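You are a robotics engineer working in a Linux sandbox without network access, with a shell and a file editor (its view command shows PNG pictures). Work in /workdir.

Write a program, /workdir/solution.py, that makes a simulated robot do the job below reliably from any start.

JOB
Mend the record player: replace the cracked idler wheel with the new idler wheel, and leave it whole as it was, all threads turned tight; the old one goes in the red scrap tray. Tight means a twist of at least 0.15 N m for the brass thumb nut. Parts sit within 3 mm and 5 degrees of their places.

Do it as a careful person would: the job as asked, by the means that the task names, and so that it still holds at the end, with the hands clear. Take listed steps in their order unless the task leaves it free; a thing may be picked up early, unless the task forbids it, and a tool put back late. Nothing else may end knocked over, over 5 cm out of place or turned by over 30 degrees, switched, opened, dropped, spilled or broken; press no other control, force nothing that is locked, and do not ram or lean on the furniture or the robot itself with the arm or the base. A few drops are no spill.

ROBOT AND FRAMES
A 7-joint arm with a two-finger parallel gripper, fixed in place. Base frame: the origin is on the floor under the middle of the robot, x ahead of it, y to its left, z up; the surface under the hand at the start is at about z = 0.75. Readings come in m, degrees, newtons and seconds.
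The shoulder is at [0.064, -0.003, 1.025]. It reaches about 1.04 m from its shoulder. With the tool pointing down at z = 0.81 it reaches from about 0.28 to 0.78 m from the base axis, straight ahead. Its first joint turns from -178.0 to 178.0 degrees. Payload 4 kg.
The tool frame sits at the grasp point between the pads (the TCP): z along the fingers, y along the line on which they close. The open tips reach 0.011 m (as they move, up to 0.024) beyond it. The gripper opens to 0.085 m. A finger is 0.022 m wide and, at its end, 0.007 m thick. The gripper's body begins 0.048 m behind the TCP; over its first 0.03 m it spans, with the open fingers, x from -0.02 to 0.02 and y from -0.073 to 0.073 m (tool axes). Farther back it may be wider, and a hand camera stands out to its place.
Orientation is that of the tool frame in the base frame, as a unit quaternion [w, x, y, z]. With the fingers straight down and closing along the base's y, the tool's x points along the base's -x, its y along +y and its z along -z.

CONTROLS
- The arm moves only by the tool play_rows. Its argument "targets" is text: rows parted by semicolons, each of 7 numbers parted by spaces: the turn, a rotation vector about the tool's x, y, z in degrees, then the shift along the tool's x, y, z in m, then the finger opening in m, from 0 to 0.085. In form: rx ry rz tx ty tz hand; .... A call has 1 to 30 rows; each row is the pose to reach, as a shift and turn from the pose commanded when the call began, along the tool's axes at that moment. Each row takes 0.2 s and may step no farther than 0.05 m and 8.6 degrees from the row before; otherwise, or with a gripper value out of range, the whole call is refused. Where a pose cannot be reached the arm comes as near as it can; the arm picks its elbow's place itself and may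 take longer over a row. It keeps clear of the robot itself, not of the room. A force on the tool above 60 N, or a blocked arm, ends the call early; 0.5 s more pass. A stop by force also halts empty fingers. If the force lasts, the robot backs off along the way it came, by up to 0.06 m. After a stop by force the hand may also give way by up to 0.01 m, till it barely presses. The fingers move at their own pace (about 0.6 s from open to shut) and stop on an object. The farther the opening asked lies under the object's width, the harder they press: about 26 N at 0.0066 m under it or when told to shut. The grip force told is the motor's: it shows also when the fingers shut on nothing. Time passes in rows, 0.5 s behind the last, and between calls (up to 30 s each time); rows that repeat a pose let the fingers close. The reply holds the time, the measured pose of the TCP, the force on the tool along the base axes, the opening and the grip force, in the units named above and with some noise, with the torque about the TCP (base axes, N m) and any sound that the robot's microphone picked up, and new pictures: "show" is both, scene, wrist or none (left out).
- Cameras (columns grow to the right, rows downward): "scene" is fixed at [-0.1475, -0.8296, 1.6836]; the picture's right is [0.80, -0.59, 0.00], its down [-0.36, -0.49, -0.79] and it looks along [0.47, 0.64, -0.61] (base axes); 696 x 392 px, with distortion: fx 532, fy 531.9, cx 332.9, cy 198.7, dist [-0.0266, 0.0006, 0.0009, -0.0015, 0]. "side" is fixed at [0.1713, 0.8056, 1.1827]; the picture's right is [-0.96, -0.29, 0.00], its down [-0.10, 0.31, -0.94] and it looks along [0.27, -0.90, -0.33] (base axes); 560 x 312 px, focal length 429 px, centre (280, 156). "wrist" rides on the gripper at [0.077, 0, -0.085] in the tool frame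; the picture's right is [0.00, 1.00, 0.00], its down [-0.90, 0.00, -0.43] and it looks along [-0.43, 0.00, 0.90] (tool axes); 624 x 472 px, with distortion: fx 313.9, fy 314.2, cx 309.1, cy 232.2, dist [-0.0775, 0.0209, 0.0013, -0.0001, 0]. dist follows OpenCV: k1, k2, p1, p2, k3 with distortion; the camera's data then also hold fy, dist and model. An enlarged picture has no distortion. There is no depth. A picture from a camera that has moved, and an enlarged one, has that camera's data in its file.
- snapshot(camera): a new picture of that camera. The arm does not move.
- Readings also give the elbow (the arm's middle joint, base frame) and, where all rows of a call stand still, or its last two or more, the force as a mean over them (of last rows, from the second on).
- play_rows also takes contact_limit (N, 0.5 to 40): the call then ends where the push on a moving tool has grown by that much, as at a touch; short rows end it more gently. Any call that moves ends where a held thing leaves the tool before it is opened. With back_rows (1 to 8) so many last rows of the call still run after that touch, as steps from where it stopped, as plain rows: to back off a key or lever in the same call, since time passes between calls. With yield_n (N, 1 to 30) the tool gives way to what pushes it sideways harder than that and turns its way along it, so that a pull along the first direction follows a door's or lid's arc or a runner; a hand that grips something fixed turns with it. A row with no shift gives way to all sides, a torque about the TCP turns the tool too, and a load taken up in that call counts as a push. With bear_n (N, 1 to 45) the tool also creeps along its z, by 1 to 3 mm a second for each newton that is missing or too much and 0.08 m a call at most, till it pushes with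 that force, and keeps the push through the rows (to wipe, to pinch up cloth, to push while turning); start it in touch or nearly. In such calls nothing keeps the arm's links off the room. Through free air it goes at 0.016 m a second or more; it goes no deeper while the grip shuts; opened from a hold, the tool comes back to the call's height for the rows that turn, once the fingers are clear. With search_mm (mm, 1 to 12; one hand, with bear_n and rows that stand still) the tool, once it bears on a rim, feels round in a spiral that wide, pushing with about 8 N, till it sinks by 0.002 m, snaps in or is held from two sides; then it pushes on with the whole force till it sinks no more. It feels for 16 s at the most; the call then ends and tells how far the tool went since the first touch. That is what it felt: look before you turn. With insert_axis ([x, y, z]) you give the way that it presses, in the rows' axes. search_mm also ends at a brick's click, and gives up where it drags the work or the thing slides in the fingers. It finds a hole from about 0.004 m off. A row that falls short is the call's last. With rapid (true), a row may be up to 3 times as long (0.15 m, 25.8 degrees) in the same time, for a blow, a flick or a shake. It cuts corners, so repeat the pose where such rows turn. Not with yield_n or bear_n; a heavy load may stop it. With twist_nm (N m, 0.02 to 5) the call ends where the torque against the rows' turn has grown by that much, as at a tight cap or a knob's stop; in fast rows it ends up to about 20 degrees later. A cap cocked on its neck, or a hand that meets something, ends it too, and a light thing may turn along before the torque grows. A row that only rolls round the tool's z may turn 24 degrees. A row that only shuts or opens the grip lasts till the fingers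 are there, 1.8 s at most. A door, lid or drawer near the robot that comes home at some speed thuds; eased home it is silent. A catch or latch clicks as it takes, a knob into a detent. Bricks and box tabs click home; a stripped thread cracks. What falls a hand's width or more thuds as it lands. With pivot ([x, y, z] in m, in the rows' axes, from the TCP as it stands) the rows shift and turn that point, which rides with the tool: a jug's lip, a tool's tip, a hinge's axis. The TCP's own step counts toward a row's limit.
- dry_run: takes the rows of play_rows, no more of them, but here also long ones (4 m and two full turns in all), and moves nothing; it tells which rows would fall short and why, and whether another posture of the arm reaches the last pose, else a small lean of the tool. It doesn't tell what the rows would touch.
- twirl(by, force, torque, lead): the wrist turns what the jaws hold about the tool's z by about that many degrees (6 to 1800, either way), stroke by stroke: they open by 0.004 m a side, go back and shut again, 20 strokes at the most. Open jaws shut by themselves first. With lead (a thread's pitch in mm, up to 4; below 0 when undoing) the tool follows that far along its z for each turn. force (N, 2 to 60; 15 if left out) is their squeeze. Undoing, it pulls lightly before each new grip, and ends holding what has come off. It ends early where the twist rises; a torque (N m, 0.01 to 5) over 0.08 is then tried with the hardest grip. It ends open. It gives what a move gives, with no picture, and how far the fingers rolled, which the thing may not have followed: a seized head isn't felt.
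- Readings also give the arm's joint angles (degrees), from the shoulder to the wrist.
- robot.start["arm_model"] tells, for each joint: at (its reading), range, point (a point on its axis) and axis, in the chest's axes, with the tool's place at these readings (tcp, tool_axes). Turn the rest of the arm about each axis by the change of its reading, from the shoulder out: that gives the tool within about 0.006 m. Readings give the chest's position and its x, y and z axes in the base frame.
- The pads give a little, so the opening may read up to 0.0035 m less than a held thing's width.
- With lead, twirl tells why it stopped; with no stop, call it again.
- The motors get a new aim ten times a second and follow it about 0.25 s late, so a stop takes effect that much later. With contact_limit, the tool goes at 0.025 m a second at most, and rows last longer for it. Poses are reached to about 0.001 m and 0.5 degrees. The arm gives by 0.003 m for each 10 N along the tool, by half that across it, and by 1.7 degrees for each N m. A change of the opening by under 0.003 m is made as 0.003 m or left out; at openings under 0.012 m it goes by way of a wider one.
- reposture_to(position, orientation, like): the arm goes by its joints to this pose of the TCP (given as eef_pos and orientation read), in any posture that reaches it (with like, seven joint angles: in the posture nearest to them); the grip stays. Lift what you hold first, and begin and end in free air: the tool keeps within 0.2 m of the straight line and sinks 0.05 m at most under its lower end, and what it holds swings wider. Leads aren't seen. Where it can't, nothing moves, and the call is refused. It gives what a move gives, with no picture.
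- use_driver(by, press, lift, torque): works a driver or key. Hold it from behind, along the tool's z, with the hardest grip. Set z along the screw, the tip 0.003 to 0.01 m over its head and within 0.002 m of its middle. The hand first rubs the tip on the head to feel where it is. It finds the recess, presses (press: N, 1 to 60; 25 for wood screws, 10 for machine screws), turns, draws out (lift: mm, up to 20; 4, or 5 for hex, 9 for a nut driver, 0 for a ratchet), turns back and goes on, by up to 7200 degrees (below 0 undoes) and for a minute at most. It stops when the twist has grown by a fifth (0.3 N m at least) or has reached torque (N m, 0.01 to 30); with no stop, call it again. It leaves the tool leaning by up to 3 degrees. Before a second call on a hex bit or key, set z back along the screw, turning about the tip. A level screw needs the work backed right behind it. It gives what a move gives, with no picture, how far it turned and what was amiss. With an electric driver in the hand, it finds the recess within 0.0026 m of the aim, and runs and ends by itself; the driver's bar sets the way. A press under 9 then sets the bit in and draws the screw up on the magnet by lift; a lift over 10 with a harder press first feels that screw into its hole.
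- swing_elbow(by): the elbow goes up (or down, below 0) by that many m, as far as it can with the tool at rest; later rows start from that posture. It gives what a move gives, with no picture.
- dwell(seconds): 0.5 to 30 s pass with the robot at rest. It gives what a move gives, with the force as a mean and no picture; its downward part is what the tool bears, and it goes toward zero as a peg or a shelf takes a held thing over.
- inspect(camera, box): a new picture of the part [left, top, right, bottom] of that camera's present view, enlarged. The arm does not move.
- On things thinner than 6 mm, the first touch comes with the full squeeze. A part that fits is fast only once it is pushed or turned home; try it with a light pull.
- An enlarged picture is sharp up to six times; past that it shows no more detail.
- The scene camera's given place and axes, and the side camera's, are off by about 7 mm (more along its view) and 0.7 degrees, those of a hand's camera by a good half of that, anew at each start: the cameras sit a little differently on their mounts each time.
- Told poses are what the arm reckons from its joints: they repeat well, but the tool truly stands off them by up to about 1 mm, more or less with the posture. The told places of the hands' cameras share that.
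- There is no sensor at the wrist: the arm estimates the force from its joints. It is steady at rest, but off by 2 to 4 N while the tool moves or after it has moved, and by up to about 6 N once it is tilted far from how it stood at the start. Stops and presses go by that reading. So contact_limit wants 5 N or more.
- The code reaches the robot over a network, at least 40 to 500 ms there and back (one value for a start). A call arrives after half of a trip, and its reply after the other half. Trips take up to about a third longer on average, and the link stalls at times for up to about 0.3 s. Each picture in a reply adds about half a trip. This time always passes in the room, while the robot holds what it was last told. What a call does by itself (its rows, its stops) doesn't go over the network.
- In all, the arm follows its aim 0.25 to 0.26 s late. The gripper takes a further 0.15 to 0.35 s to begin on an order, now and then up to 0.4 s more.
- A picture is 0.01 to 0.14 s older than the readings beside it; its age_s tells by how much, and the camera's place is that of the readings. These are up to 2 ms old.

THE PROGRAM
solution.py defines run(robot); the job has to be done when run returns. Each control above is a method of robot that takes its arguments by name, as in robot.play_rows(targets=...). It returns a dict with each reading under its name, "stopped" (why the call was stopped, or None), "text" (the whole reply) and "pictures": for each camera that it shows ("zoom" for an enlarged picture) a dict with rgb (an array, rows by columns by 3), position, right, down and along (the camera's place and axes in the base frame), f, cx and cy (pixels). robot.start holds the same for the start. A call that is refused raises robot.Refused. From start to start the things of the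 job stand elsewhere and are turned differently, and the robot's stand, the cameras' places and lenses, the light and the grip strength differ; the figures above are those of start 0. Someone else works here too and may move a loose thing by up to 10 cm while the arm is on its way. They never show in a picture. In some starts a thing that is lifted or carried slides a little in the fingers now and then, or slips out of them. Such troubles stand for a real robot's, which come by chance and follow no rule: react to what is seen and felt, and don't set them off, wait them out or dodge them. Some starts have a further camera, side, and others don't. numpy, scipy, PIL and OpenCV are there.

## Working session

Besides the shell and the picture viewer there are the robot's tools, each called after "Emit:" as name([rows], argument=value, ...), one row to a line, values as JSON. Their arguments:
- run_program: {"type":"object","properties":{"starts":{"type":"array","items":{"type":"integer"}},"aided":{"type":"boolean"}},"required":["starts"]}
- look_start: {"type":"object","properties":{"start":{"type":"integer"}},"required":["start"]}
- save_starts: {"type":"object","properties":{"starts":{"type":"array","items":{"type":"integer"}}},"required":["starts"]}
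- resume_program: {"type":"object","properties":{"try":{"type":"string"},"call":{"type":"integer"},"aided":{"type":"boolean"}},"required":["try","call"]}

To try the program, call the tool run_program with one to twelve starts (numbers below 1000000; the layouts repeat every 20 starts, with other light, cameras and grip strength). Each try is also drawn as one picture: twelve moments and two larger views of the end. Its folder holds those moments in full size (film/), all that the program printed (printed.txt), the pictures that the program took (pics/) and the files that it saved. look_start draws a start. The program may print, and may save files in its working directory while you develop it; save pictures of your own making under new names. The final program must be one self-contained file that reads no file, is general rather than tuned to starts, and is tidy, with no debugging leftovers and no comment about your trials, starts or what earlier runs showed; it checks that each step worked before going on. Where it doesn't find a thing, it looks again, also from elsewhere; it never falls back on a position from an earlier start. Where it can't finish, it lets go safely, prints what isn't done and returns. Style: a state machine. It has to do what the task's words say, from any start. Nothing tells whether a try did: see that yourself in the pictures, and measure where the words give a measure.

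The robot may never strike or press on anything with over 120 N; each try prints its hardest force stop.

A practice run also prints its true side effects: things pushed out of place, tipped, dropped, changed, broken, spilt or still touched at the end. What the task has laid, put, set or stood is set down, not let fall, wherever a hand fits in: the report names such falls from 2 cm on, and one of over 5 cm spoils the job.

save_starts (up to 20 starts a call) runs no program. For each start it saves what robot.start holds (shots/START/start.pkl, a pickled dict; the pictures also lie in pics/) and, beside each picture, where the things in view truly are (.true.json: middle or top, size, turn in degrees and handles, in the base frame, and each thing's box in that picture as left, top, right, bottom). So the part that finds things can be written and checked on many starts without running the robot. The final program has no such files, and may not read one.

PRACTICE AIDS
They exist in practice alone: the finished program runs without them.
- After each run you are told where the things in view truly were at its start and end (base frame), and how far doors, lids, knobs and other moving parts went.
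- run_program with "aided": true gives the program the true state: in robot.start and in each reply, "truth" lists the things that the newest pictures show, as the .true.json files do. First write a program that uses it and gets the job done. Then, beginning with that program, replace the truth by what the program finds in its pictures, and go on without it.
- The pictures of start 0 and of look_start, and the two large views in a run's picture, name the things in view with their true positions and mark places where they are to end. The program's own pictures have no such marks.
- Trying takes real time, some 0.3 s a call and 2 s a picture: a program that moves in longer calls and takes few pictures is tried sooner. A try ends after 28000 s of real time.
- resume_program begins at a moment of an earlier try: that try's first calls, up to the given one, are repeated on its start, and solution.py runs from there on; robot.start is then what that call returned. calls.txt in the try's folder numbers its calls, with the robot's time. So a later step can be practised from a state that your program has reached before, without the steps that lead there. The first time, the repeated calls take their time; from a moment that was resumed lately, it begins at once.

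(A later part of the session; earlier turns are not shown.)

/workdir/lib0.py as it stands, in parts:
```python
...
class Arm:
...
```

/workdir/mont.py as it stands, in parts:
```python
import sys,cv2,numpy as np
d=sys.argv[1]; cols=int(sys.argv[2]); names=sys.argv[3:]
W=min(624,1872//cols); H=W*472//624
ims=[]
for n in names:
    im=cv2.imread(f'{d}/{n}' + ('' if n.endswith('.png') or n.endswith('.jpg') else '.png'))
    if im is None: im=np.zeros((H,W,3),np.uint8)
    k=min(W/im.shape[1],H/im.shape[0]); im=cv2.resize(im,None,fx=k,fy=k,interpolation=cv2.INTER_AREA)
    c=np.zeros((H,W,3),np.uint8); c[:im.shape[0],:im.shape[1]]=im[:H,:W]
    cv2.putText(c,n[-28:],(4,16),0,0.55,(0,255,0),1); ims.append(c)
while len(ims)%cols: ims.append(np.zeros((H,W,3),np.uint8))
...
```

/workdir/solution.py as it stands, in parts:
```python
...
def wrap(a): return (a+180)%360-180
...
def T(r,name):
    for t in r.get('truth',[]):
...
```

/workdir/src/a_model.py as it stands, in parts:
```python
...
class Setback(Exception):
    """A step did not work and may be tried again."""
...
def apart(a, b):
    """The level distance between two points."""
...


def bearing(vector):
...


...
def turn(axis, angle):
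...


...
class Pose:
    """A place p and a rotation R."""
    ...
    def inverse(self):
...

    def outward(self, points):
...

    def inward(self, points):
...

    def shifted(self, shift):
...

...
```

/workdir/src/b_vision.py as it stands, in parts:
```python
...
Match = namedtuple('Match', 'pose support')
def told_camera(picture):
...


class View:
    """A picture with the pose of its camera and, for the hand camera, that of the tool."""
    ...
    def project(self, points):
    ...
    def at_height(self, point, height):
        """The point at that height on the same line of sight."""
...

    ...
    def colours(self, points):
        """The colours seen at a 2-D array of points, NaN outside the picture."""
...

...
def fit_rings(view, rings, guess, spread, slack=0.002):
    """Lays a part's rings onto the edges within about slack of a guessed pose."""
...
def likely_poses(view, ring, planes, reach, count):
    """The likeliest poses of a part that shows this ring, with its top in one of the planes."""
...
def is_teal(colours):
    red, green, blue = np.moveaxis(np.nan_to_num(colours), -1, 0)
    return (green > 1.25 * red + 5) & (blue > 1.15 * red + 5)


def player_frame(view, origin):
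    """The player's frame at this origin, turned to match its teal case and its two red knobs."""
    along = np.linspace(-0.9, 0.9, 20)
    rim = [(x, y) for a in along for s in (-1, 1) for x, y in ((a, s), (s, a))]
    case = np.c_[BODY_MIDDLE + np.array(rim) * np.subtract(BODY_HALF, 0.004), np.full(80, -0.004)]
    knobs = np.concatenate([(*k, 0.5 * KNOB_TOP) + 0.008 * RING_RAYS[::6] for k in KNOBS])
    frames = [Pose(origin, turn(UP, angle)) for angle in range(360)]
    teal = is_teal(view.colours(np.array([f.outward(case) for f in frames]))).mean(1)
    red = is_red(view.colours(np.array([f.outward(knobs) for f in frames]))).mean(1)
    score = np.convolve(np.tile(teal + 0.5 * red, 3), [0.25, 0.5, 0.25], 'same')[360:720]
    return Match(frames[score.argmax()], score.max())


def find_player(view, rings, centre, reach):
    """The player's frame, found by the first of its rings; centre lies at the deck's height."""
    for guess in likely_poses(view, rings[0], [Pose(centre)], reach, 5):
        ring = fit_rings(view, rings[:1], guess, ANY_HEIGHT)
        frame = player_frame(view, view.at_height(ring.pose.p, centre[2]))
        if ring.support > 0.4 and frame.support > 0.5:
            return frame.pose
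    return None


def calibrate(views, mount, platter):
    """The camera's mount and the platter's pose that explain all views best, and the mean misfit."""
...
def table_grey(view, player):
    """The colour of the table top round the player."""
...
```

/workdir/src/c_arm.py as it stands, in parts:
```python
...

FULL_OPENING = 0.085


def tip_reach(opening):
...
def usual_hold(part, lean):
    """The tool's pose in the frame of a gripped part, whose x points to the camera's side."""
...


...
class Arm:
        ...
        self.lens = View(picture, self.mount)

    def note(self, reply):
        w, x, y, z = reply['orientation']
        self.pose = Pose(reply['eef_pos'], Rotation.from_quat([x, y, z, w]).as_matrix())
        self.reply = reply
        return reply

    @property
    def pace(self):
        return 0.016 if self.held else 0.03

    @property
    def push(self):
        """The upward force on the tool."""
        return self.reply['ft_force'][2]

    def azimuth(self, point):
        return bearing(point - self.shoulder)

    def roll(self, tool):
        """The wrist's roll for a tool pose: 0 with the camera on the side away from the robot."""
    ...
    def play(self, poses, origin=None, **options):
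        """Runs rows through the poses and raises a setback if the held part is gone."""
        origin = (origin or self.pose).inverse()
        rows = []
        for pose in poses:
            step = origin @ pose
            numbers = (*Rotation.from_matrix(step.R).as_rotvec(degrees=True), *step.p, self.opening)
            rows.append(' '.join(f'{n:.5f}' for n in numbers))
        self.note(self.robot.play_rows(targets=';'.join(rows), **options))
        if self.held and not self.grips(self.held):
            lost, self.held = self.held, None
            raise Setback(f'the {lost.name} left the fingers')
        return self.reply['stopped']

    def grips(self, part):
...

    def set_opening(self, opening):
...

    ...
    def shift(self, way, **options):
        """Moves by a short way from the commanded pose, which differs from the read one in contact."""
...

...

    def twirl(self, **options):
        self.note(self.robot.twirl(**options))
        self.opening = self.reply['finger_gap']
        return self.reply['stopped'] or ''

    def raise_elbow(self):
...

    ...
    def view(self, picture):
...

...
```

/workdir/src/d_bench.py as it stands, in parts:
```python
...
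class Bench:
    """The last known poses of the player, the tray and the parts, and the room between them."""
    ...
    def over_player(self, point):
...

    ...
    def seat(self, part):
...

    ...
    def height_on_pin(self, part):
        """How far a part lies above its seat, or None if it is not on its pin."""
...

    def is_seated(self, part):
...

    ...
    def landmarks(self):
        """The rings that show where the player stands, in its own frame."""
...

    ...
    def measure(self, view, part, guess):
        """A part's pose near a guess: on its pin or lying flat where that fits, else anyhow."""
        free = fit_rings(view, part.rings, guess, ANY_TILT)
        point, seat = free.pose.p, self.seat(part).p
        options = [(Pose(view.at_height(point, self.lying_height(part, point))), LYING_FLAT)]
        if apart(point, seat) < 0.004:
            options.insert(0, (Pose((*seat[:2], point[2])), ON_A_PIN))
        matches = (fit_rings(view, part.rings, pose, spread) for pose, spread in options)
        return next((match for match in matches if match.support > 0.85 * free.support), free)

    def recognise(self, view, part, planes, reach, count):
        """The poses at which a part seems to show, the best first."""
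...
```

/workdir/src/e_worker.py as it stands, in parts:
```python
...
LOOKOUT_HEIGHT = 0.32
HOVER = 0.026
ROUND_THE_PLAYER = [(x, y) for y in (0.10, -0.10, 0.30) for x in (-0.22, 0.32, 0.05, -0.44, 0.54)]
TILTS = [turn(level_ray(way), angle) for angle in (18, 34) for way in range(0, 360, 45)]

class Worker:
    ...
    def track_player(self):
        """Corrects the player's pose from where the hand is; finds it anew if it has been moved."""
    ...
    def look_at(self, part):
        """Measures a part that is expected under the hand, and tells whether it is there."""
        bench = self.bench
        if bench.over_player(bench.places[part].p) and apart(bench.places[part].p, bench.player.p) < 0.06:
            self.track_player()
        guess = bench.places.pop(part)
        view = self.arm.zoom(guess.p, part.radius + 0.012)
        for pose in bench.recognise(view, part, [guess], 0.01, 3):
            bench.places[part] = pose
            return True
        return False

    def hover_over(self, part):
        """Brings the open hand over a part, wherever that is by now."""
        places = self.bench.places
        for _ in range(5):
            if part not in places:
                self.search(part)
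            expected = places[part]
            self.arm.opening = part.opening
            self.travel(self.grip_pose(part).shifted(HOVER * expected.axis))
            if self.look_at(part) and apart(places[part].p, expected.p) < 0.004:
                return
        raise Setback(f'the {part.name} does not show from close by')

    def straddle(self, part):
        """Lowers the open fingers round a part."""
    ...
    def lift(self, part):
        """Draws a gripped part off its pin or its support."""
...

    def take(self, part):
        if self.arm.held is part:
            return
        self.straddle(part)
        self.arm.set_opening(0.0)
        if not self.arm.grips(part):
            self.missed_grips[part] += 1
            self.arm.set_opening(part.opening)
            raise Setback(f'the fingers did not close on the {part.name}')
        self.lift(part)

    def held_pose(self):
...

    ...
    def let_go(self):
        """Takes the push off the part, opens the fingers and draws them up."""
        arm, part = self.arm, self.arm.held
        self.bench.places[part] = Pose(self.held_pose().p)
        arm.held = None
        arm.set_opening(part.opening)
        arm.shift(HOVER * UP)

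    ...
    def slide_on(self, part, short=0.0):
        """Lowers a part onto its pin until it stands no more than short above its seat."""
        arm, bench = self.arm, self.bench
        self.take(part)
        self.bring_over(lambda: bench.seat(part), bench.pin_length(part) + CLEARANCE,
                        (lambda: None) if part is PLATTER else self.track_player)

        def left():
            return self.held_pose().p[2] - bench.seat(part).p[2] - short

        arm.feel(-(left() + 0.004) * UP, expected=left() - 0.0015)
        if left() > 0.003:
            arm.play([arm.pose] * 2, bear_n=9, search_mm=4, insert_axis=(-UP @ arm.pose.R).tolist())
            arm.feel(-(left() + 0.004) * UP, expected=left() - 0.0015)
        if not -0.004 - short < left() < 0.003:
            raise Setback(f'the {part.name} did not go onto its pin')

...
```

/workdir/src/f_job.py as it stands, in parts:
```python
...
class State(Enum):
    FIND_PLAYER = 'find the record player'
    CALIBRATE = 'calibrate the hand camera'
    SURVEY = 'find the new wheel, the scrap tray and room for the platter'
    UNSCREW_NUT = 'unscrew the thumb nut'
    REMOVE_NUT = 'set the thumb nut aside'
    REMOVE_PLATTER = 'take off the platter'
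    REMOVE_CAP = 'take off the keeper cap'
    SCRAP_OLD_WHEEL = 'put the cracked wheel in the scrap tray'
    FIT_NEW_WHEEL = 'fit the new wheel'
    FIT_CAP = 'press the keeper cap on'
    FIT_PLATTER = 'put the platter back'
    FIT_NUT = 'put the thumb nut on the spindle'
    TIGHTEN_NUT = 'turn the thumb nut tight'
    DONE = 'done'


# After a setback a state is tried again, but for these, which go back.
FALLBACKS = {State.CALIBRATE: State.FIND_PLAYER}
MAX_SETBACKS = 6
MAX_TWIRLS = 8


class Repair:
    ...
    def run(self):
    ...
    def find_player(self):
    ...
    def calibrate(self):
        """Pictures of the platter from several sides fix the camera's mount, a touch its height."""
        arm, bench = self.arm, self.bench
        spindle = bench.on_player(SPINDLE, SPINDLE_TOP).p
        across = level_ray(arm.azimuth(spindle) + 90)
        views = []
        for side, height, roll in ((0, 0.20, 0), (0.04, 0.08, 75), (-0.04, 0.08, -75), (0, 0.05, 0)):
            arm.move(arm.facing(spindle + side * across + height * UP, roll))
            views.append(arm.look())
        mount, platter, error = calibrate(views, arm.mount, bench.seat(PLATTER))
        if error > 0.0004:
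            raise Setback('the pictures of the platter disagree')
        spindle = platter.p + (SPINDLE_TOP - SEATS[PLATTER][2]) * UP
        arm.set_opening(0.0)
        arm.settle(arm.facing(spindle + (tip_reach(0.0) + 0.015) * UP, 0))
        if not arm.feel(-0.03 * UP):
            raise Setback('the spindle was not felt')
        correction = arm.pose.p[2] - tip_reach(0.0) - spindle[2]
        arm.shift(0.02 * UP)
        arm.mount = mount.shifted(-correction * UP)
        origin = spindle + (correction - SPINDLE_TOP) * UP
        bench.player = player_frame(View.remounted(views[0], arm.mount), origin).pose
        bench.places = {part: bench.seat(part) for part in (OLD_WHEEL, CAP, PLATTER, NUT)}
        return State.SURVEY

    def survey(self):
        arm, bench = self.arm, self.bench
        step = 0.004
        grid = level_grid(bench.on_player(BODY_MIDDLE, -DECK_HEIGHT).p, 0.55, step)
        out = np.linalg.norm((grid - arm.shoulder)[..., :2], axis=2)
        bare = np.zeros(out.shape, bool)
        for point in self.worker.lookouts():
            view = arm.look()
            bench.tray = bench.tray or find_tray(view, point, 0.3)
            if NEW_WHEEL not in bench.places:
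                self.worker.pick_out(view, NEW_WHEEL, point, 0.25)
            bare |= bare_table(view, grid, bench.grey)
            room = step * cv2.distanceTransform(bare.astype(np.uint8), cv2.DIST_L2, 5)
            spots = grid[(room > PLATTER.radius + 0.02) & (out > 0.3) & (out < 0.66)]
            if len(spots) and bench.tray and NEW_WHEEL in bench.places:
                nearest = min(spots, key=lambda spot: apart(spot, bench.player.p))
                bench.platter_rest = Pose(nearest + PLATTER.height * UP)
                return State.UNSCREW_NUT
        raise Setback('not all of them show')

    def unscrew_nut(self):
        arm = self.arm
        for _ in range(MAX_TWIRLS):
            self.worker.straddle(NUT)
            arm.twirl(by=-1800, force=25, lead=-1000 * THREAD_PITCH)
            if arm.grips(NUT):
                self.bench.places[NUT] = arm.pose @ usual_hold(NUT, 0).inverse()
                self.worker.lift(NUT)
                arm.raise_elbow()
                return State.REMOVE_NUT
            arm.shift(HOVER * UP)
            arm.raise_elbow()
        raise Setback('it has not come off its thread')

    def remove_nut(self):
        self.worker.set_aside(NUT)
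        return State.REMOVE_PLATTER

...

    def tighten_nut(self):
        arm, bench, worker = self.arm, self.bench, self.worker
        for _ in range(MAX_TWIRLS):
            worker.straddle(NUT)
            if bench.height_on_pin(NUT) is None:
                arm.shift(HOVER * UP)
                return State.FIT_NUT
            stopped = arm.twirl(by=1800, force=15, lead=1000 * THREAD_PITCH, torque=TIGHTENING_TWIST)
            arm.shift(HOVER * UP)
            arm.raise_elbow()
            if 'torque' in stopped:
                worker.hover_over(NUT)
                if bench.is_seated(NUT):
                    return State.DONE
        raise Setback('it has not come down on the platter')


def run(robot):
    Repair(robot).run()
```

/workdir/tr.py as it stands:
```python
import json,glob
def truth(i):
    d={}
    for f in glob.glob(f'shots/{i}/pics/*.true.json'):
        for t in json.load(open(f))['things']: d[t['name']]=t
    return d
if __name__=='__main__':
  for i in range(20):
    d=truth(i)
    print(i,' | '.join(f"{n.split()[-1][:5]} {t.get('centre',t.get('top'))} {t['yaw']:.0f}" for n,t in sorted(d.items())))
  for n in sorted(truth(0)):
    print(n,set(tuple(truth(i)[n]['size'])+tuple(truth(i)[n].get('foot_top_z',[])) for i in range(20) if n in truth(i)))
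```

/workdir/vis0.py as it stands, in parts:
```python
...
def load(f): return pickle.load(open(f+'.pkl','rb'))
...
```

```bash
cd /workdir; ls runs/010_start1/pics | head -12; cat runs/010_start1/pics/$(ls runs/010_start1/pics | grep zoom.json | head -1); echo; head -12 runs/010_start1/calls.txt | cut -c1-200; cat runs/010_start1/printed.txt | cut -c1-420 | head -30; df -h . | tail -1
```

```text
000_scene.json
000_scene.png
000_side.json
000_side.png
000_wrist.json
000_wrist.png
003_wrist.json
003_wrist.png
005_wrist.json
005_wrist.png
006_zoom.json
006_zoom.png
{"position": [0.401, -0.1201, 1.015], "right": [-0.9983, -0.0566, 0.0051], "down": [-0.049, 0.9025, 0.428], "along": [-0.0289, 0.427, -0.9037], "f": 1255.0, "cx": 320.4, "cy": 165.8, "age_s": 0.023}
1 8.4 s reposture_to
2 8.5 s snapshot
3 11.3 s play_rows
4 11.4 s snapshot
5 11.5 s inspect
6 16.4 s play_rows
7 16.5 s snapshot
8 16.7 s inspect
9 19.5 s play_rows
10 19.6 s snapshot
11 19.8 s inspect
12 21.2 s play_rows
grip t 25.6 [0.3981, -0.0414, 0.8939] yaw -186.7 F [1.0, 1.7, 1.2] T [0.14, 0.24, 0.2] gap 0.0261 32.0 q [-24.2, 18.3, -21.1, 118.2, 8.9, 45.2, -8.8] stop None
[([0.398, -0.042, 0.873], -96.0, 0)]
twirl t 88.3 [0.3979, -0.0412, 0.8964] yaw 52.8 F [0.3, -1.0, 0.9] T [0.11, 0.18, -0.09] gap 0.0387 0.0 q [-58.3, 56.5, -94.6, 117.7, 58.6, 78.7, 175.2] stop None
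     ['fingers rolled: -780.0', 'strokes: 5']
138.68707418441772
twirl t 158.6 [0.3982, -0.0411, 0.8992] yaw 52.5 F [0.7, -0.5, 1.7] T [0.15, 0.09, 0.03] gap 0.0387 0.0 q [-58.2, 56.5, -94.9, 117.0, 58.1, 79.5, 175.2] stop None
     ['fingers rolled: -720.0', 'strokes: 5']
230.55274200439453
twirl t 227.1 [0.3974, -0.0416, 0.9062] yaw 52.3 F [1.5, -2.5, -1.0] T [0.39, 0.13, 0.15] gap 0.0261 32.0 q [-57.7, 60.1, -99.6, 116.6, 59.7, 84.9, 172.2] stop it has come off its thread and is still held
     ['fingers rolled: -720.0', 'strokes: 5']
322.45120000839233
[([0.397, -0.042, 0.884], -38.0, 0)]
[([0.398, -0.042, 0.899], 83.0, 1)]
touch t 238.0 [0.3983, -0.0413, 0.9012] yaw -186.8 F [0.4, -0.9, 3.2] T [0.18, -0.01, 0.16] gap 0.0261 32.3 q [-41.9, 22.0, -45.0, 117.2, 20.8, 48.6, -21.8] stop stopped in row 2: the force on the tool changed by as much a
[([0.397, -0.042, 0.879], 83.0, 0)]
twirl t 300.3 [0.3984, -0.0415, 0.8997] yaw 12.7 F [1.5, -0.4, -0.1] T [0.15, 0.32, 0.07] gap 0.0387 0.1 q [16.9, 16.7, 30.8, 119.8, -12.8, 45.9, -145.6] stop None
     ['fingers rolled: 880.0', 'strokes: 6']
None [([0.397, -0.042, 0.877], -77.0, 0)] 413.62629199028015
twirl t 363.6 [0.3979, -0.0419, 0.8993] yaw -67.6 F [1.2, 0.3, 0.0] T [0.01, 0.12, 0.0] gap 0.0387 0.1 q [48.9, 53.9, 100.8, 120.7, -54.3, 80.0, -175.4] stop None
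     ['fingers rolled: 800.0', 'strokes: 5']
None [([0.397, -0.042, 0.874], -154.0, 0)] 521.5454485416412
twirl t 418.2 [0.3982, -0.0411, 0.8991] yaw 20.9 F [2.4, -0.4, 0.6] T [0.08, 0.45, 0.09] gap 0.0393 0.1 q [47.1, 31.7, 77.6, 120.9, -38.1, 57.2, -108.1] stop the twist at the wrist rose to the torque asked for
     ['fingers rolled: 501.0', 'strokes: 5']
the twist at the wrist rose to the torque asked for [([0.397, -0.042, 0.873], 65.0, 0)] 624.0684535503387
/dev/vda        252G  1.7G   80G   3% /
```

```bash
cd /workdir; python - <<'E'
def sub(p,a,b):
    s=open(p).read(); assert s.count(a)==1,(p,a,s.count(a)); open(p,'w').write(s.replace(a,b))
sub('src/c_arm.py',"if self.held and not self.grips(self.held):","if self.held and self.reply['finger_gap'] < 0.6 * self.held.width:")
sub('src/c_arm.py','''    @property
    def push(self):
        """The upward force on the tool."""
        return self.reply['ft_force'][2]

''','')
sub('src/c_arm.py','''    def twirl(self''','''    def press(self, force, **options):
        self.play([self.pose] * 6, bear_n=force, insert_axis=(-UP @ self.pose.R).tolist(), **options)

    def ease_off(self):
        """Takes all but a light touch off what the tool presses down on."""
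        excess = self.reply['ft_force'][2] - 4.0
        if excess > 1.0:
            self.shift(GIVE * excess * UP)

    def twirl(self''')
sub('src/c_arm.py',"FULL_OPENING = 0.085\n","FULL_OPENING = 0.085\nGIVE = 0.0003\n")
sub('src/d_bench.py','''        """A part's pose near a guess: on its pin or lying flat where that fits, else anyhow."""
        free = fit_rings(view, part.rings, guess, ANY_TILT)
''','''        """A part's pose near a guess. The size of a small one tells its distance poorly, so it is
        taken to be on its pin or to lie flat wherever that fits about as well."""
        free = fit_rings(view, part.rings, guess, ANY_TILT)
        if part not in (NUT, CAP):
            return free
''')
sub('src/e_worker.py','''        if bench.over_player(bench.places[part].p) and apart(bench.places[part].p, bench.player.p) < 0.06:
            self.track_player()
''','')
sub('src/e_worker.py','''            if self.look_at(part) and apart(places''','''            if self.bench.height_on_pin(part) is not None:
                self.track_player()
            if self.look_at(part) and apart(places''')
sub('src/e_worker.py','''    def take(self, part):
        if self.arm.held is part:
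            return
        self.straddle(part)
        self.arm.set_opening(0.0)
        if not self.arm.grips(part):
            self.missed_grips[part] += 1
            self.arm.set_opening(part.opening)
            raise Setback(f'the fingers did not close on the {part.name}')
        self.lift(part)
''','''    def turn_nut(self, direction, **options):
        """Turns the straddled nut some way, and withdraws unless it has come off in the fingers."""
        arm = self.arm
        stopped = arm.twirl(by=1800 * direction, lead=1000 * THREAD_PITCH * direction, **options)
        if direction < 0 and arm.grips(NUT):
            self.bench.places[NUT] = arm.pose @ usual_hold(NUT, 0).inverse()
            self.lift(NUT)
        else:
            arm.shift(HOVER * UP)
        arm.raise_elbow()
        return stopped

    def take(self, part):
        """Ends with the part held clear of its place; the nut is unscrewed if it is on the spindle."""
        arm = self.arm
        for _ in range(MAX_TWIRLS):
            if arm.held is part:
                return
            self.straddle(part)
            if part is NUT and self.bench.height_on_pin(NUT) is not None:
                self.turn_nut(-1, force=25)
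                continue
            arm.set_opening(0.0)
            if not arm.grips(part):
                self.missed_grips[part] += 1
                arm.set_opening(part.opening)
                raise Setback(f'the fingers did not close on the {part.name}')
            self.lift(part)
        raise Setback(f'the {part.name} has not come off')
''')
sub('src/e_worker.py',"HOVER = 0.026\n","HOVER = 0.026\nMAX_TWIRLS = 8\n")
sub('src/e_worker.py','''        self.bench.places[part] = Pose(self.held_pose().p)
        arm.held = None
''','''        arm.ease_off()
        self.bench.places[part] = Pose(self.held_pose().p)
        arm.held = None
''')
sub('src/e_worker.py','''            arm.play([arm.pose] * 2, bear_n=9, search_mm=4, insert_axis=(-UP @ arm.pose.R).tolist())
''','''            arm.press(9, search_mm=4)
''')
sub('src/f_job.py','''    UNSCREW_NUT = 'unscrew the thumb nut'
    REMOVE_NUT = 'set the thumb nut aside'
''','''    REMOVE_NUT = 'take off the thumb nut'
''')
sub('src/f_job.py',"MAX_TWIRLS = 8\n","")
sub('src/f_job.py',"{State.CALIBRATE: State.FIND_PLAYER}","{State.CALIBRATE: State.FIND_PLAYER, State.TIGHTEN_NUT: State.FIT_NUT}")
sub('src/f_job.py',"return State.UNSCREW_NUT","return State.REMOVE_NUT")
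s=open('src/f_job.py').read(); a=s.index('    def unscrew_nut'); b=s.index('    def remove_nut'); s=s[:a]+s[b:]
a=s.index('    def tighten_nut'); b=s.index('def run(robot)')
s=s[:a]+'''    def tighten_nut(self):
        bench, worker = self.bench, self.worker
        for _ in range(MAX_TWIRLS):
            worker.straddle(NUT)
            if bench.height_on_pin(NUT) is None:
                raise Setback('it is not on the spindle')
            if 'torque' in worker.turn_nut(1, force=15, torque=TIGHTENING_TWIST):
                worker.hover_over(NUT)
                if bench.is_seated(NUT):
                    return State.DONE
                break
        raise Setback('it has not come down on the platter')


'''+s[b:]
open('src/f_job.py','w').write(s)
sub('src/f_job.py','''        bench.player = player_frame(View.remounted(views[0], arm.mount), origin).pose
''','''        views[0].camera = views[0].tool @ arm.mount
        bench.player = player_frame(views[0], origin).pose
''')
E
cat > build.sh <<'E'
#!/bin/bash
# build.sh [dev]  -> solution.py ; always also prog.py (no dev part) for offline import
cd /workdir
python - "$@" <<'P'
import sys,glob
parts=[open(f).read().strip('\n') for f in sorted(glob.glob('src/[a-y]_*.py'))]
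text='\n\n\n'.join(parts)+'\n'
open('prog.py','w').write(text)
for extra in sys.argv[1:]:
    if extra=='none': sys.exit()
    text+='\n\n'+open(f'src/z_{extra}.py').read()
open('solution.py','w').write(text)
P
E
chmod +x build.sh; ./build.sh none; cat > t1.py <<'E'
from prog import *
import pickle,time
from tr import truth
rings=[r._replace(top=r.top+0.047,bottom=r.bottom+0.047) for r in PLATTER.rings]
for i in range(20):
    s=pickle.load(open(f'shots/{i}/start.pkl','rb')); T=truth(i); c=np.array(T['brass thumb nut']['centre']); out=[]
    for cam in ('scene','side'):
        if cam not in s['pictures']: continue
        p=s['pictures'][cam]; t=time.time()
        f=find_player(View(p,told_camera(p)),rings,0.82*UP,0.8)
        out.append((cam,None if f is None else (np.round((f.p-c)[:2]*1000).tolist(),round(wrap(bearing(f.R[:,0])-T['portable record player']['yaw']))),round(time.time()-t,2)))
    print(i,out)
E
python t1.py
```

```text
0 [('scene', ([3.0, 9.0], 0), 0.07), ('side', ([5.0, 3.0], -1), 0.04)]
1 [('scene', ([-2.0, 14.0], 0), 0.05), ('side', ([-3.0, 10.0], -1), 0.04)]
2 [('scene', ([-20.0, 12.0], 0), 0.05), ('side', ([-15.0, -4.0], 1), 0.05)]
3 [('scene', ([2.0, -8.0], -1), 0.05), ('side', ([19.0, 2.0], -3), 0.04)]
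4 [('scene', ([-15.0, 5.0], 0), 0.05), ('side', ([8.0, 2.0], -1), 0.04)]
5 [('scene', ([3.0, 17.0], 0), 0.04), ('side', ([-17.0, 10.0], 0), 0.04)]
6 [('scene', ([-4.0, 2.0], -1), 0.05), ('side', ([-11.0, 11.0], 0), 0.05)]
7 [('scene', ([-13.0, -21.0], 0), 0.05), ('side', ([17.0, -8.0], 0), 0.05)]
8 [('scene', ([-4.0, 9.0], 0), 0.04), ('side', ([16.0, 25.0], 1), 0.05)]
9 [('scene', ([13.0, -7.0], -2), 0.04), ('side', ([-10.0, 7.0], 0), 0.04)]
10 [('scene', ([-4.0, -14.0], -2), 0.05), ('side', ([18.0, -2.0], -3), 0.05)]
11 [('scene', ([-3.0, 2.0], 0), 0.05), ('side', ([11.0, 7.0], 0), 0.07)]
12 [('scene', ([7.0, 23.0], 0), 0.04), ('side', ([-4.0, -1.0], -2), 0.04)]
13 [('scene', ([4.0, -3.0], 0), 0.05), ('side', ([8.0, -7.0], -1), 0.04)]
14 [('scene', ([-2.0, -5.0], -1), 0.04), ('side', None, 0.14)]
15 [('scene', ([-6.0, 5.0], 0), 0.04), ('side', ([5.0, 5.0], 0), 0.04)]
16 [('scene', ([-6.0, -6.0], -1), 0.04), ('side', ([-2.0, 0.0], 0), 0.04)]
17 [('scene', ([-4.0, -6.0], -2), 0.05), ('side', ([-0.0, 12.0], -1), 0.04)]
18 [('scene', ([2.0, 17.0], 0), 0.04), ('side', ([5.0, -2.0], 1), 0.05)]
19 [('scene', ([-1.0, -14.0], -1), 0.05), ('side', ([12.0, -0.0], -2), 0.04)]
```

```bash
cd /workdir; cat > off.py <<'E'
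from prog import *
import pickle,time
from tr import truth
class Fake:
    def __init__(s,i): s.start=pickle.load(open(f'shots/{i}/start.pkl','rb'))
def load(arm,f):
    d=pickle.load(open(f+'.pkl','rb')); arm.note(d['r']); v=arm.view(d['pic']); v.truth={t['name']:t for t in d['truth'] or []}; return v
def draw(v,rings,pose,im=None,col=(0,255,0)):
    im=v.rgb[:,:,::-1].astype(np.uint8).copy() if im is None else im
    for r in rings:
        mid=np.array([r.x,r.y,0]); facing=RING_RAYS@(pose.inward(v.camera.p)-mid)>r.radius
        pts=mid+r.radius*RING_RAYS+np.where(facing,r.bottom,r.top)[:,None]*UP
        for u in v.project(pose.outward(pts)): cv2.circle(im,(int(u[0]*16),int(u[1]*16)),14,col,-1,cv2.LINE_AA,4)
    return im
def sheet(ims,cols=3,name='v/a.png'):
    W=min(624,1872//cols); H=W*472//624
    ims=[cv2.resize(i,(W,H),interpolation=cv2.INTER_AREA) for i in ims]
    while len(ims)%cols: ims.append(np.zeros((H,W,3),np.uint8))
    cv2.imwrite(name,np.vstack([np.hstack(ims[i:i+cols]) for i in range(0,len(ims),cols)]))
def mm(x): return np.round(np.asarray(x)*1000,1).tolist()
E
cat > t2.py <<'E'
from off import *
rings=[r._replace(top=r.top+0.047,bottom=r.bottom+0.047) for r in PLATTER.rings]
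for i,d,names in [(0,'runs/004_start0',['top','v0','v1','v2']),(1,'runs/010_start1',['top','v0','v1','v3']),(3,'runs/010_start3',['top','v0','v1','v3']),(6,'runs/010_start6',['top','v0','v1','v3'])]:
    arm=Arm(Fake(i)); T=truth(i); c=np.array(T['brass thumb nut']['centre'])
    vs=[load(arm,f'{d}/{n}') for n in names]
    b=Bench(); b.player=find_player(vs[0],rings,np.array([c[0]+0.02,c[1],0.82]),0.3); b.grey=table_grey(vs[0],b.player)
    t=time.time(); mount,pl,err=calibrate(vs,arm.mount,b.seat(PLATTER))
    print(i,'rough',mm(b.player.p-c),'grey',b.grey,'platter',mm(pl.p-c),'z',mm(pl.p[2]),'err',mm(err),'mount',mm((arm.mount.inverse()@mount).p),round(time.time()-t,2))
    corr=0.867-pl.p[2]; arm.mount=mount.shifted(-corr*UP)
    vs=[load(arm,f'{d}/{n}') for n in names]
    b.player=player_frame(vs[0],pl.p+(corr-0.047)*UP).pose
    b.places={p:b.seat(p) for p in (OLD_WHEEL,CAP,PLATTER,NUT)}
    print('   yaw',bearing(b.player.R[:,0]),T['portable record player']['yaw'])
    for v in vs:
        m=fit_rings(v,b.landmarks(),b.player,TURNED,0.003); print('   track',mm(m.pose.p-b.player.p),round(m.support,2))
    for n in ['z0','z1','z2']+(['z3','end'] if i else ['atz']):
        v=load(arm,f'{d}/{n}'); g=b.places[NUT].shifted([0.002,-0.001,0])
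        f=fit_rings(v,NUT.rings,g,ANY_TILT); m=b.measure(v,NUT,g); r=b.recognise(v,NUT,[g],0.01,3)
        print('   ',n,'free',mm(f.pose.p-b.seat(NUT).p),round(f.pose.tilt,1),round(f.support,2),'meas',mm(m.pose.p-b.seat(NUT).p),round(m.support,2),[mm(p.p-b.seat(NUT).p) for p in r])
    pickle.dump((arm.mount.p,arm.mount.R,b.player.p,b.player.R,b.grey),open(f'cal_{i}.pkl','wb'))
E
python t2.py
```

```text
0 rough [0.4, -0.4, -53.0] grey [165.10498 166.67773 155.76172] platter [-0.2, -0.1, 1.7] z 874.7 err 0.1 mount [-0.5, 2.2, 1.3] 0.06
   yaw -97.0 -97.0
   track [0.0, -0.1, -0.0] 0.85
   track [-0.1, 0.1, 0.1] 0.99
   track [0.1, -0.1, -0.1] 0.91
   track [0.0, 0.1, 0.1] 0.94
    z0 free [1.7, -4.9, -9.9] 6.0 0.44 meas [0.1, 0.2, -0.0] 0.64 [[0.0, -0.0, -0.7]]
    z1 free [-1.6, -0.6, -3.7] 1.4 0.88 meas [0.0, -0.1, -0.5] 0.76 [[0.0, -0.1, -0.5]]
    z2 free [-0.2, 1.3, -2.4] 1.3 0.78 meas [-0.0, 0.0, 0.2] 0.72 [[-0.0, 0.0, 0.2]]
    atz free [-0.9, -0.4, -1.8] 1.7 0.89 meas [0.5, -0.2, -0.1] 0.78 [[0.5, -0.2, -0.1]]Traceback (most recent call last):
  File "/workdir/t2.py", line 6, in <module>
    b=Bench(); b.player=find_player(vs[0],rings,np.array([c[0]+0.02,c[1],0.82]),0.3); b.grey=table_grey(vs[0],b.player)
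                                                                                             ~~~~~~~~~~^^^^^^^^^^^^^^^^
  File "/workdir/prog.py", line 415, in table_grey
    grid = level_grid(player.outward((*BODY_MIDDLE, -DECK_HEIGHT)), 0.3, 0.005)
                      ^^^^^^^^^^^^^^
AttributeError: 'NoneType' object has no attribute 'outward'
```

```bash
cd /workdir; cat > t3.py <<'E'
from off import *
rings=[r._replace(top=r.top+0.047,bottom=r.bottom+0.047) for r in PLATTER.rings]
ims=[]
for i in (1,3,6):
    arm=Arm(Fake(i)); c=np.array(truth(i)['brass thumb nut']['centre']); v=load(arm,f'runs/010_start{i}/top')
    for g in likely_poses(v,rings[0],[Pose([c[0]+0.02,c[1],0.82])],0.3,5):
        r=fit_rings(v,rings[:1],g,ANY_HEIGHT); f=player_frame(v,v.at_height(r.pose.p,0.82))
        print(i,mm(g.p-c),mm(r.pose.p-c),r.support,f.support,bearing(f.pose.R[:,0]))
    k=np.linspace(-0.13,0.13,27)
    P=Pose([c[0],c[1],0.82],turn(UP,truth(i)['portable record player']['yaw']))
    for y in (0.100,0.103,0.106,0.109,0.112): print(y,v.colours(P.outward([[(0.04,y,-0.004)]]))[0,0].round(),end=' ')
    print(v.colours(P.outward([[(*KNOBS[0],0.014),(*KNOBS[1],0.014)]])).round())
E
python t3.py
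```

```text
1 [2.5, -1.4, -53.0] [-1.7, 3.0, -59.1] 1.0 0.29791666666666666 -96.00000000000001
1 [-21.8, -235.4, -53.0] [-17.5, -237.3, -44.6] 0.08333333333333333 0.13437500000000002 59.99999999999999
1 [-255.8, -291.9, -53.0] [-251.5, -293.8, -52.1] 0.19444444444444445 0.0 0.0
1 [-215.4, 87.4, -53.0] [-185.8, 86.8, -28.6] 0.125 0.021875 106.99999999999999
1 [-5.6, -187.0, -53.0] [-5.4, -193.7, -60.6] 0.08333333333333333 0.10312500000000001 53.99999999999999
0.1 [60. 86. 75.] 0.103 [47. 78. 68.] 0.106 [42. 56. 47.] 0.109 [52. 50. 41.] 0.112 [52. 50. 41.] [[[208. 164. 150.]
  [198. 145. 131.]]]
3 [-5.6, -1.4, -53.0] [-5.1, 1.2, -46.0] 1.0 0.6822916666666667 -41.000000000000014
3 [236.5, -122.5, -53.0] [249.5, -135.7, -75.0] 0.08333333333333333 0.15833333333333333 -136.0
3 [-199.3, -235.4, -53.0] [-199.3, -236.0, -52.3] 0.041666666666666664 0.0 0.0
3 [-54.0, -251.6, -53.0] [-54.4, -255.6, -57.5] 0.1388888888888889 0.08333333333333333 68.00000000000001
3 [139.6, -227.4, -53.0] [138.8, -222.3, -46.4] 0.027777777777777776 0.3802083333333333 55.0
0.1 [ 80. 103.  92.] 0.103 [ 61. 102.  95.] 0.106 [57. 86. 78.] 0.109 [72. 75. 68.] 0.112 [76. 76. 69.] [[[184. 133. 129.]
  [176. 117. 111.]]]
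6 [2.5, -1.4, -53.0] [-1.6, 3.0, -52.2] 1.0 0.6864583333333333 -45.00000000000002
6 [-167.0, -275.8, -53.0] [-166.7, -280.0, -57.9] 0.16666666666666666 0.00625 76.0
6 [-37.9, -211.2, -53.0] [-35.3, -208.4, -46.2] 0.18055555555555555 0.00625 2.0
6 [147.7, -178.9, -53.0] [144.6, -182.2, -56.2] 0.06944444444444445 0.4614583333333333 72.0
6 [-175.1, -154.7, -53.0] [-177.4, -157.7, -57.9] 0.125 0.03125 39.0
0.1 [187. 174. 145.] 0.103 [73. 99. 89.] 0.106 [ 62. 102.  99.] 0.109 [52. 76. 72.] 0.112 [67. 67. 62.] [[[234. 190. 187.]
  [220. 172. 165.]]]
```

```bash
cd /workdir; python - <<'E'
def sub(p,a,b):
    s=open(p).read(); assert s.count(a)==1,(p,a,s.count(a)); open(p,'w').write(s.replace(a,b))
s=open('src/b_vision.py').read(); a=s.index('def player_frame'); b=s.index('def find_player')
s=s[:a]+'''def player_frame(view, origin):
    """The player's frame at this origin, turned to match the rim of its teal case."""
    rim = np.array([(x, y) for a in np.linspace(-0.9, 0.9, 20) for s in (-1, 1) for x, y in ((a, s), (s, a))])
    case = np.concatenate([np.c_[BODY_MIDDLE + rim * np.subtract(BODY_HALF, inset), np.full(len(rim), -0.004)]
                           for inset in np.arange(-0.002, 0.011, 0.002)])
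    frames = [Pose(origin, turn(UP, angle)) for angle in range(360)]
    teal = is_teal(view.colours(np.array([frame.outward(case) for frame in frames])))
    best = np.convolve(np.tile(teal.mean(1), 3), [1, 2, 3, 2, 1], 'same')[360:720].argmax()
    return Match(frames[best], teal[best].reshape(-1, len(rim)).any(0).mean())


'''+s[b:]
open('src/b_vision.py','w').write(s)
sub('src/b_vision.py',"(green > 1.25 * red + 5) & (blue > 1.15 * red + 5)","(green > 1.2 * red + 4) & (blue > 1.05 * red + 4)")
sub('src/b_vision.py',"ring.support > 0.4 and frame.support > 0.5","ring.support > 0.4 and frame.support > 0.4")
E
./build.sh none; python t1.py | cut -c1-100; python t3.py | grep ' 1.0 '; python t2.py; cp runs/004_start0/z0.png v/m/a0.png; cp runs/004_start0/z1.png v/m/a1.png;  cp runs/010_start1/z3.png v/m/a2.png; cp runs/010_start3/z3.png v/m/a3.png; cp runs/010_start6/z3.png v/m/a4.png; cp runs/010_start1/held.png v/m/a5.png; cp runs/010_start3/held.png v/m/a6.png; cp runs/005_start0/nutdownz.png v/m/a7.png; cp runs/010_start6/end.png v/m/a8.png; python mont.py v/m 3 a0 a1 a2 a3 a4 a5 a6 a7 a8
```

```text
0 [('scene', ([3.0, 9.0], -1), 0.06), ('side', ([5.0, 3.0], 0), 0.04)]
1 [('scene', ([-2.0, 14.0], 0), 0.05), ('side', ([-3.0, 10.0], 0), 0.04)]
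2 [('scene', ([-20.0, 12.0], 0), 0.05), ('side', ([-15.0, -4.0], 0), 0.04)]
3 [('scene', ([2.0, -8.0], -1), 0.05), ('side', ([19.0, 2.0], -1), 0.05)]
4 [('scene', ([-15.0, 5.0], 0), 0.04), ('side', ([8.0, 2.0], -1), 0.04)]
5 [('scene', ([3.0, 17.0], 0), 0.05), ('side', ([-17.0, 10.0], 0), 0.04)]
6 [('scene', ([-4.0, 2.0], -1), 0.05), ('side', ([-11.0, 11.0], -1), 0.04)]
7 [('scene', ([-13.0, -21.0], 0), 0.05), ('side', ([17.0, -8.0], 0), 0.05)]
8 [('scene', ([-4.0, 9.0], 0), 0.04), ('side', ([16.0, 25.0], -2), 0.04)]
9 [('scene', ([13.0, -7.0], -1), 0.04), ('side', ([-10.0, 7.0], -1), 0.04)]
10 [('scene', ([-4.0, -14.0], -1), 0.04), ('side', ([18.0, -2.0], 0), 0.04)]
11 [('scene', ([-3.0, 2.0], -1), 0.04), ('side', ([11.0, 7.0], -1), 0.08)]
12 [('scene', ([7.0, 23.0], -1), 0.05), ('side', ([-4.0, -1.0], -1), 0.04)]
13 [('scene', ([4.0, -3.0], -1), 0.05), ('side', ([8.0, -7.0], -2), 0.05)]
14 [('scene', ([-2.0, -5.0], -1), 0.05), ('side', None, 0.18)]
15 [('scene', ([-6.0, 5.0], -1), 0.05), ('side', ([5.0, 5.0], 0), 0.05)]
16 [('scene', ([-6.0, -6.0], -1), 0.05), ('side', ([-2.0, 0.0], 0), 0.05)]
17 [('scene', ([-4.0, -6.0], -2), 0.05), ('side', ([-0.0, 12.0], -1), 0.05)]
18 [('scene', ([2.0, 17.0], -1), 0.05), ('side', ([5.0, -2.0], 0), 0.04)]
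19 [('scene', ([-1.0, -14.0], -1), 0.05), ('side', ([12.0, -0.0], -1), 0.05)]
1 [2.5, -1.4, -53.0] [-1.7, 3.0, -59.1] 1.0 0.6 -96.00000000000001
3 [-5.6, -1.4, -53.0] [-5.1, 1.2, -46.0] 1.0 0.5375 -40.00000000000002
6 [2.5, -1.4, -53.0] [-1.6, 3.0, -52.2] 1.0 0.6625 -45.00000000000002
0 rough [0.4, -0.4, -53.0] grey [165.01172 166.59375 155.75586] platter [-0.2, -0.1, 1.6] z 874.6 err 0.1 mount [-0.5, 2.3, 1.3] 0.07
   yaw -97.0 -97.0
   track [0.0, -0.1, -0.0] 0.85
   track [-0.1, 0.1, 0.1] 0.99
   track [0.1, -0.1, -0.1] 0.91
   track [0.0, 0.1, 0.1] 0.94
    z0 free [1.0, -3.9, -8.3] 2.7 0.54 meas [0.1, 0.2, -0.0] 0.63 [[0.0, -0.0, -0.7]]
    z1 free [-1.6, -0.6, -3.7] 1.3 0.88 meas [0.0, -0.1, -0.5] 0.76 [[0.0, -0.1, -0.5]]
    z2 free [-0.2, 1.2, -2.4] 1.4 0.79 meas [-0.0, 0.0, 0.2] 0.71 [[-0.0, 0.0, 0.2]]
    atz free [-0.9, -0.4, -1.8] 1.7 0.89 meas [0.5, -0.2, -0.1] 0.78 [[0.5, -0.2, -0.1]]
1 rough [-0.4, 2.8, -53.0] grey [144.70312  140.71582  123.211914] platter [0.1, 0.9, -11.4] z 861.6 err 0.1 mount [0.6, -2.3, -1.6] 0.06
   yaw -96.00000000000001 -96.0
   track [0.0, 0.0, 0.0] 0.87
   track [0.0, -0.0, 0.0] 0.85
   track [0.0, -0.1, -0.0] 0.9
   track [-0.0, -0.0, 0.0] 0.83
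    z0 free [0.1, 1.1, -2.9] 1.6 0.77 meas [0.0, 0.0, -1.0] 0.75 [[0.0, 0.0, -1.0]]
    z1 free [-0.3, -1.4, -2.7] 0.6 0.79 meas [0.0, -0.0, -0.5] 0.73 [[0.0, -0.0, -0.5]]
    z2 free [-1.5, -0.1, -2.9] 0.6 0.83 meas [-0.0, -0.1, 0.8] 0.74 [[-0.0, -0.1, 0.8]]
    z3 free [-1.1, -0.0, -2.2] 1.5 0.9 meas [0.1, -0.2, -0.0] 0.77 [[-0.0, -0.1, -0.3]]
    end free [1.7, -0.7, -1.8] 8.3 0.54 meas [0.0, -0.0, -0.6] 0.73 [[0.0, -0.0, -0.6]]
3 rough [-5.9, -0.1, -53.0] grey [172.11328 172.59375 160.09961] platter [-0.1, 0.3, 0.3] z 873.3 err 0.2 mount [3.8, -1.6, 0.1] 0.06
   yaw -40.00000000000002 -41.0
   track [-0.0, -0.0, -0.1] 0.92
   track [0.1, -0.2, -0.0] 0.88
   track [0.2, 0.1, 0.1] 0.92
   track [-0.2, 0.0, 0.0] 0.89
    z0 free [-0.8, 0.1, -2.5] 2.0 0.82 meas [-0.0, -0.1, -1.3] 0.75 [[-0.0, -0.1, -1.3]]
    z1 free [2.9, -3.0, -5.0] 9.8 0.46 meas [0.1, 0.3, -0.1] 0.64 [[0.0, 0.0, -0.6]]
    z2 free [0.3, 0.1, 0.7] 2.5 0.78 meas [0.0, -0.0, 0.1] 0.77 []
    z3 free [-0.8, -1.3, -2.9] 0.8 0.88 meas [-0.8, -1.3, -2.9] 0.88 [[-0.8, -1.3, -3.0]]
    end free [-0.5, -0.6, -1.7] 2.0 0.92 meas [0.0, -0.0, -0.9] 0.83 [[0.0, -0.0, -0.9]]
6 rough [-1.8, 2.8, -53.0] grey [175.93066 171.9209  158.5625 ] platter [0.1, 0.2, -4.8] z 868.2 err 0.1 mount [2.8, -0.7, -0.1] 0.07
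   yaw -45.00000000000002 -45.0
   track [-0.0, 0.1, 0.0] 0.86
   track [-0.1, -0.0, -0.1] 0.88
   track [0.0, -0.1, 0.2] 0.9
   track [0.1, 0.1, -0.1] 0.88
    z0 free [-1.1, 0.3, -2.6] 1.9 0.84 meas [-1.1, 0.3, -2.6] 0.84 [[-1.2, 0.4, -2.8]]
    z1 free [4.2, -4.7, -8.4] 7.9 0.51 meas [-0.2, 0.2, -0.1] 0.65 [[-0.0, -0.0, -0.6]]
    z2 free [0.3, -0.1, -0.3] 1.5 0.8 meas [0.1, -0.1, -0.5] 0.77 []
    z3 free [-0.8, -1.1, -3.1] 1.1 0.87 meas [0.0, -0.0, -0.6] 0.75 [[0.0, -0.0, -0.6]]
    end free [-0.3, 1.4, -2.5] 0.4 0.9 meas [-0.3, 1.4, -2.5] 0.9 [[-0.1, 0.0, -0.9]]
```

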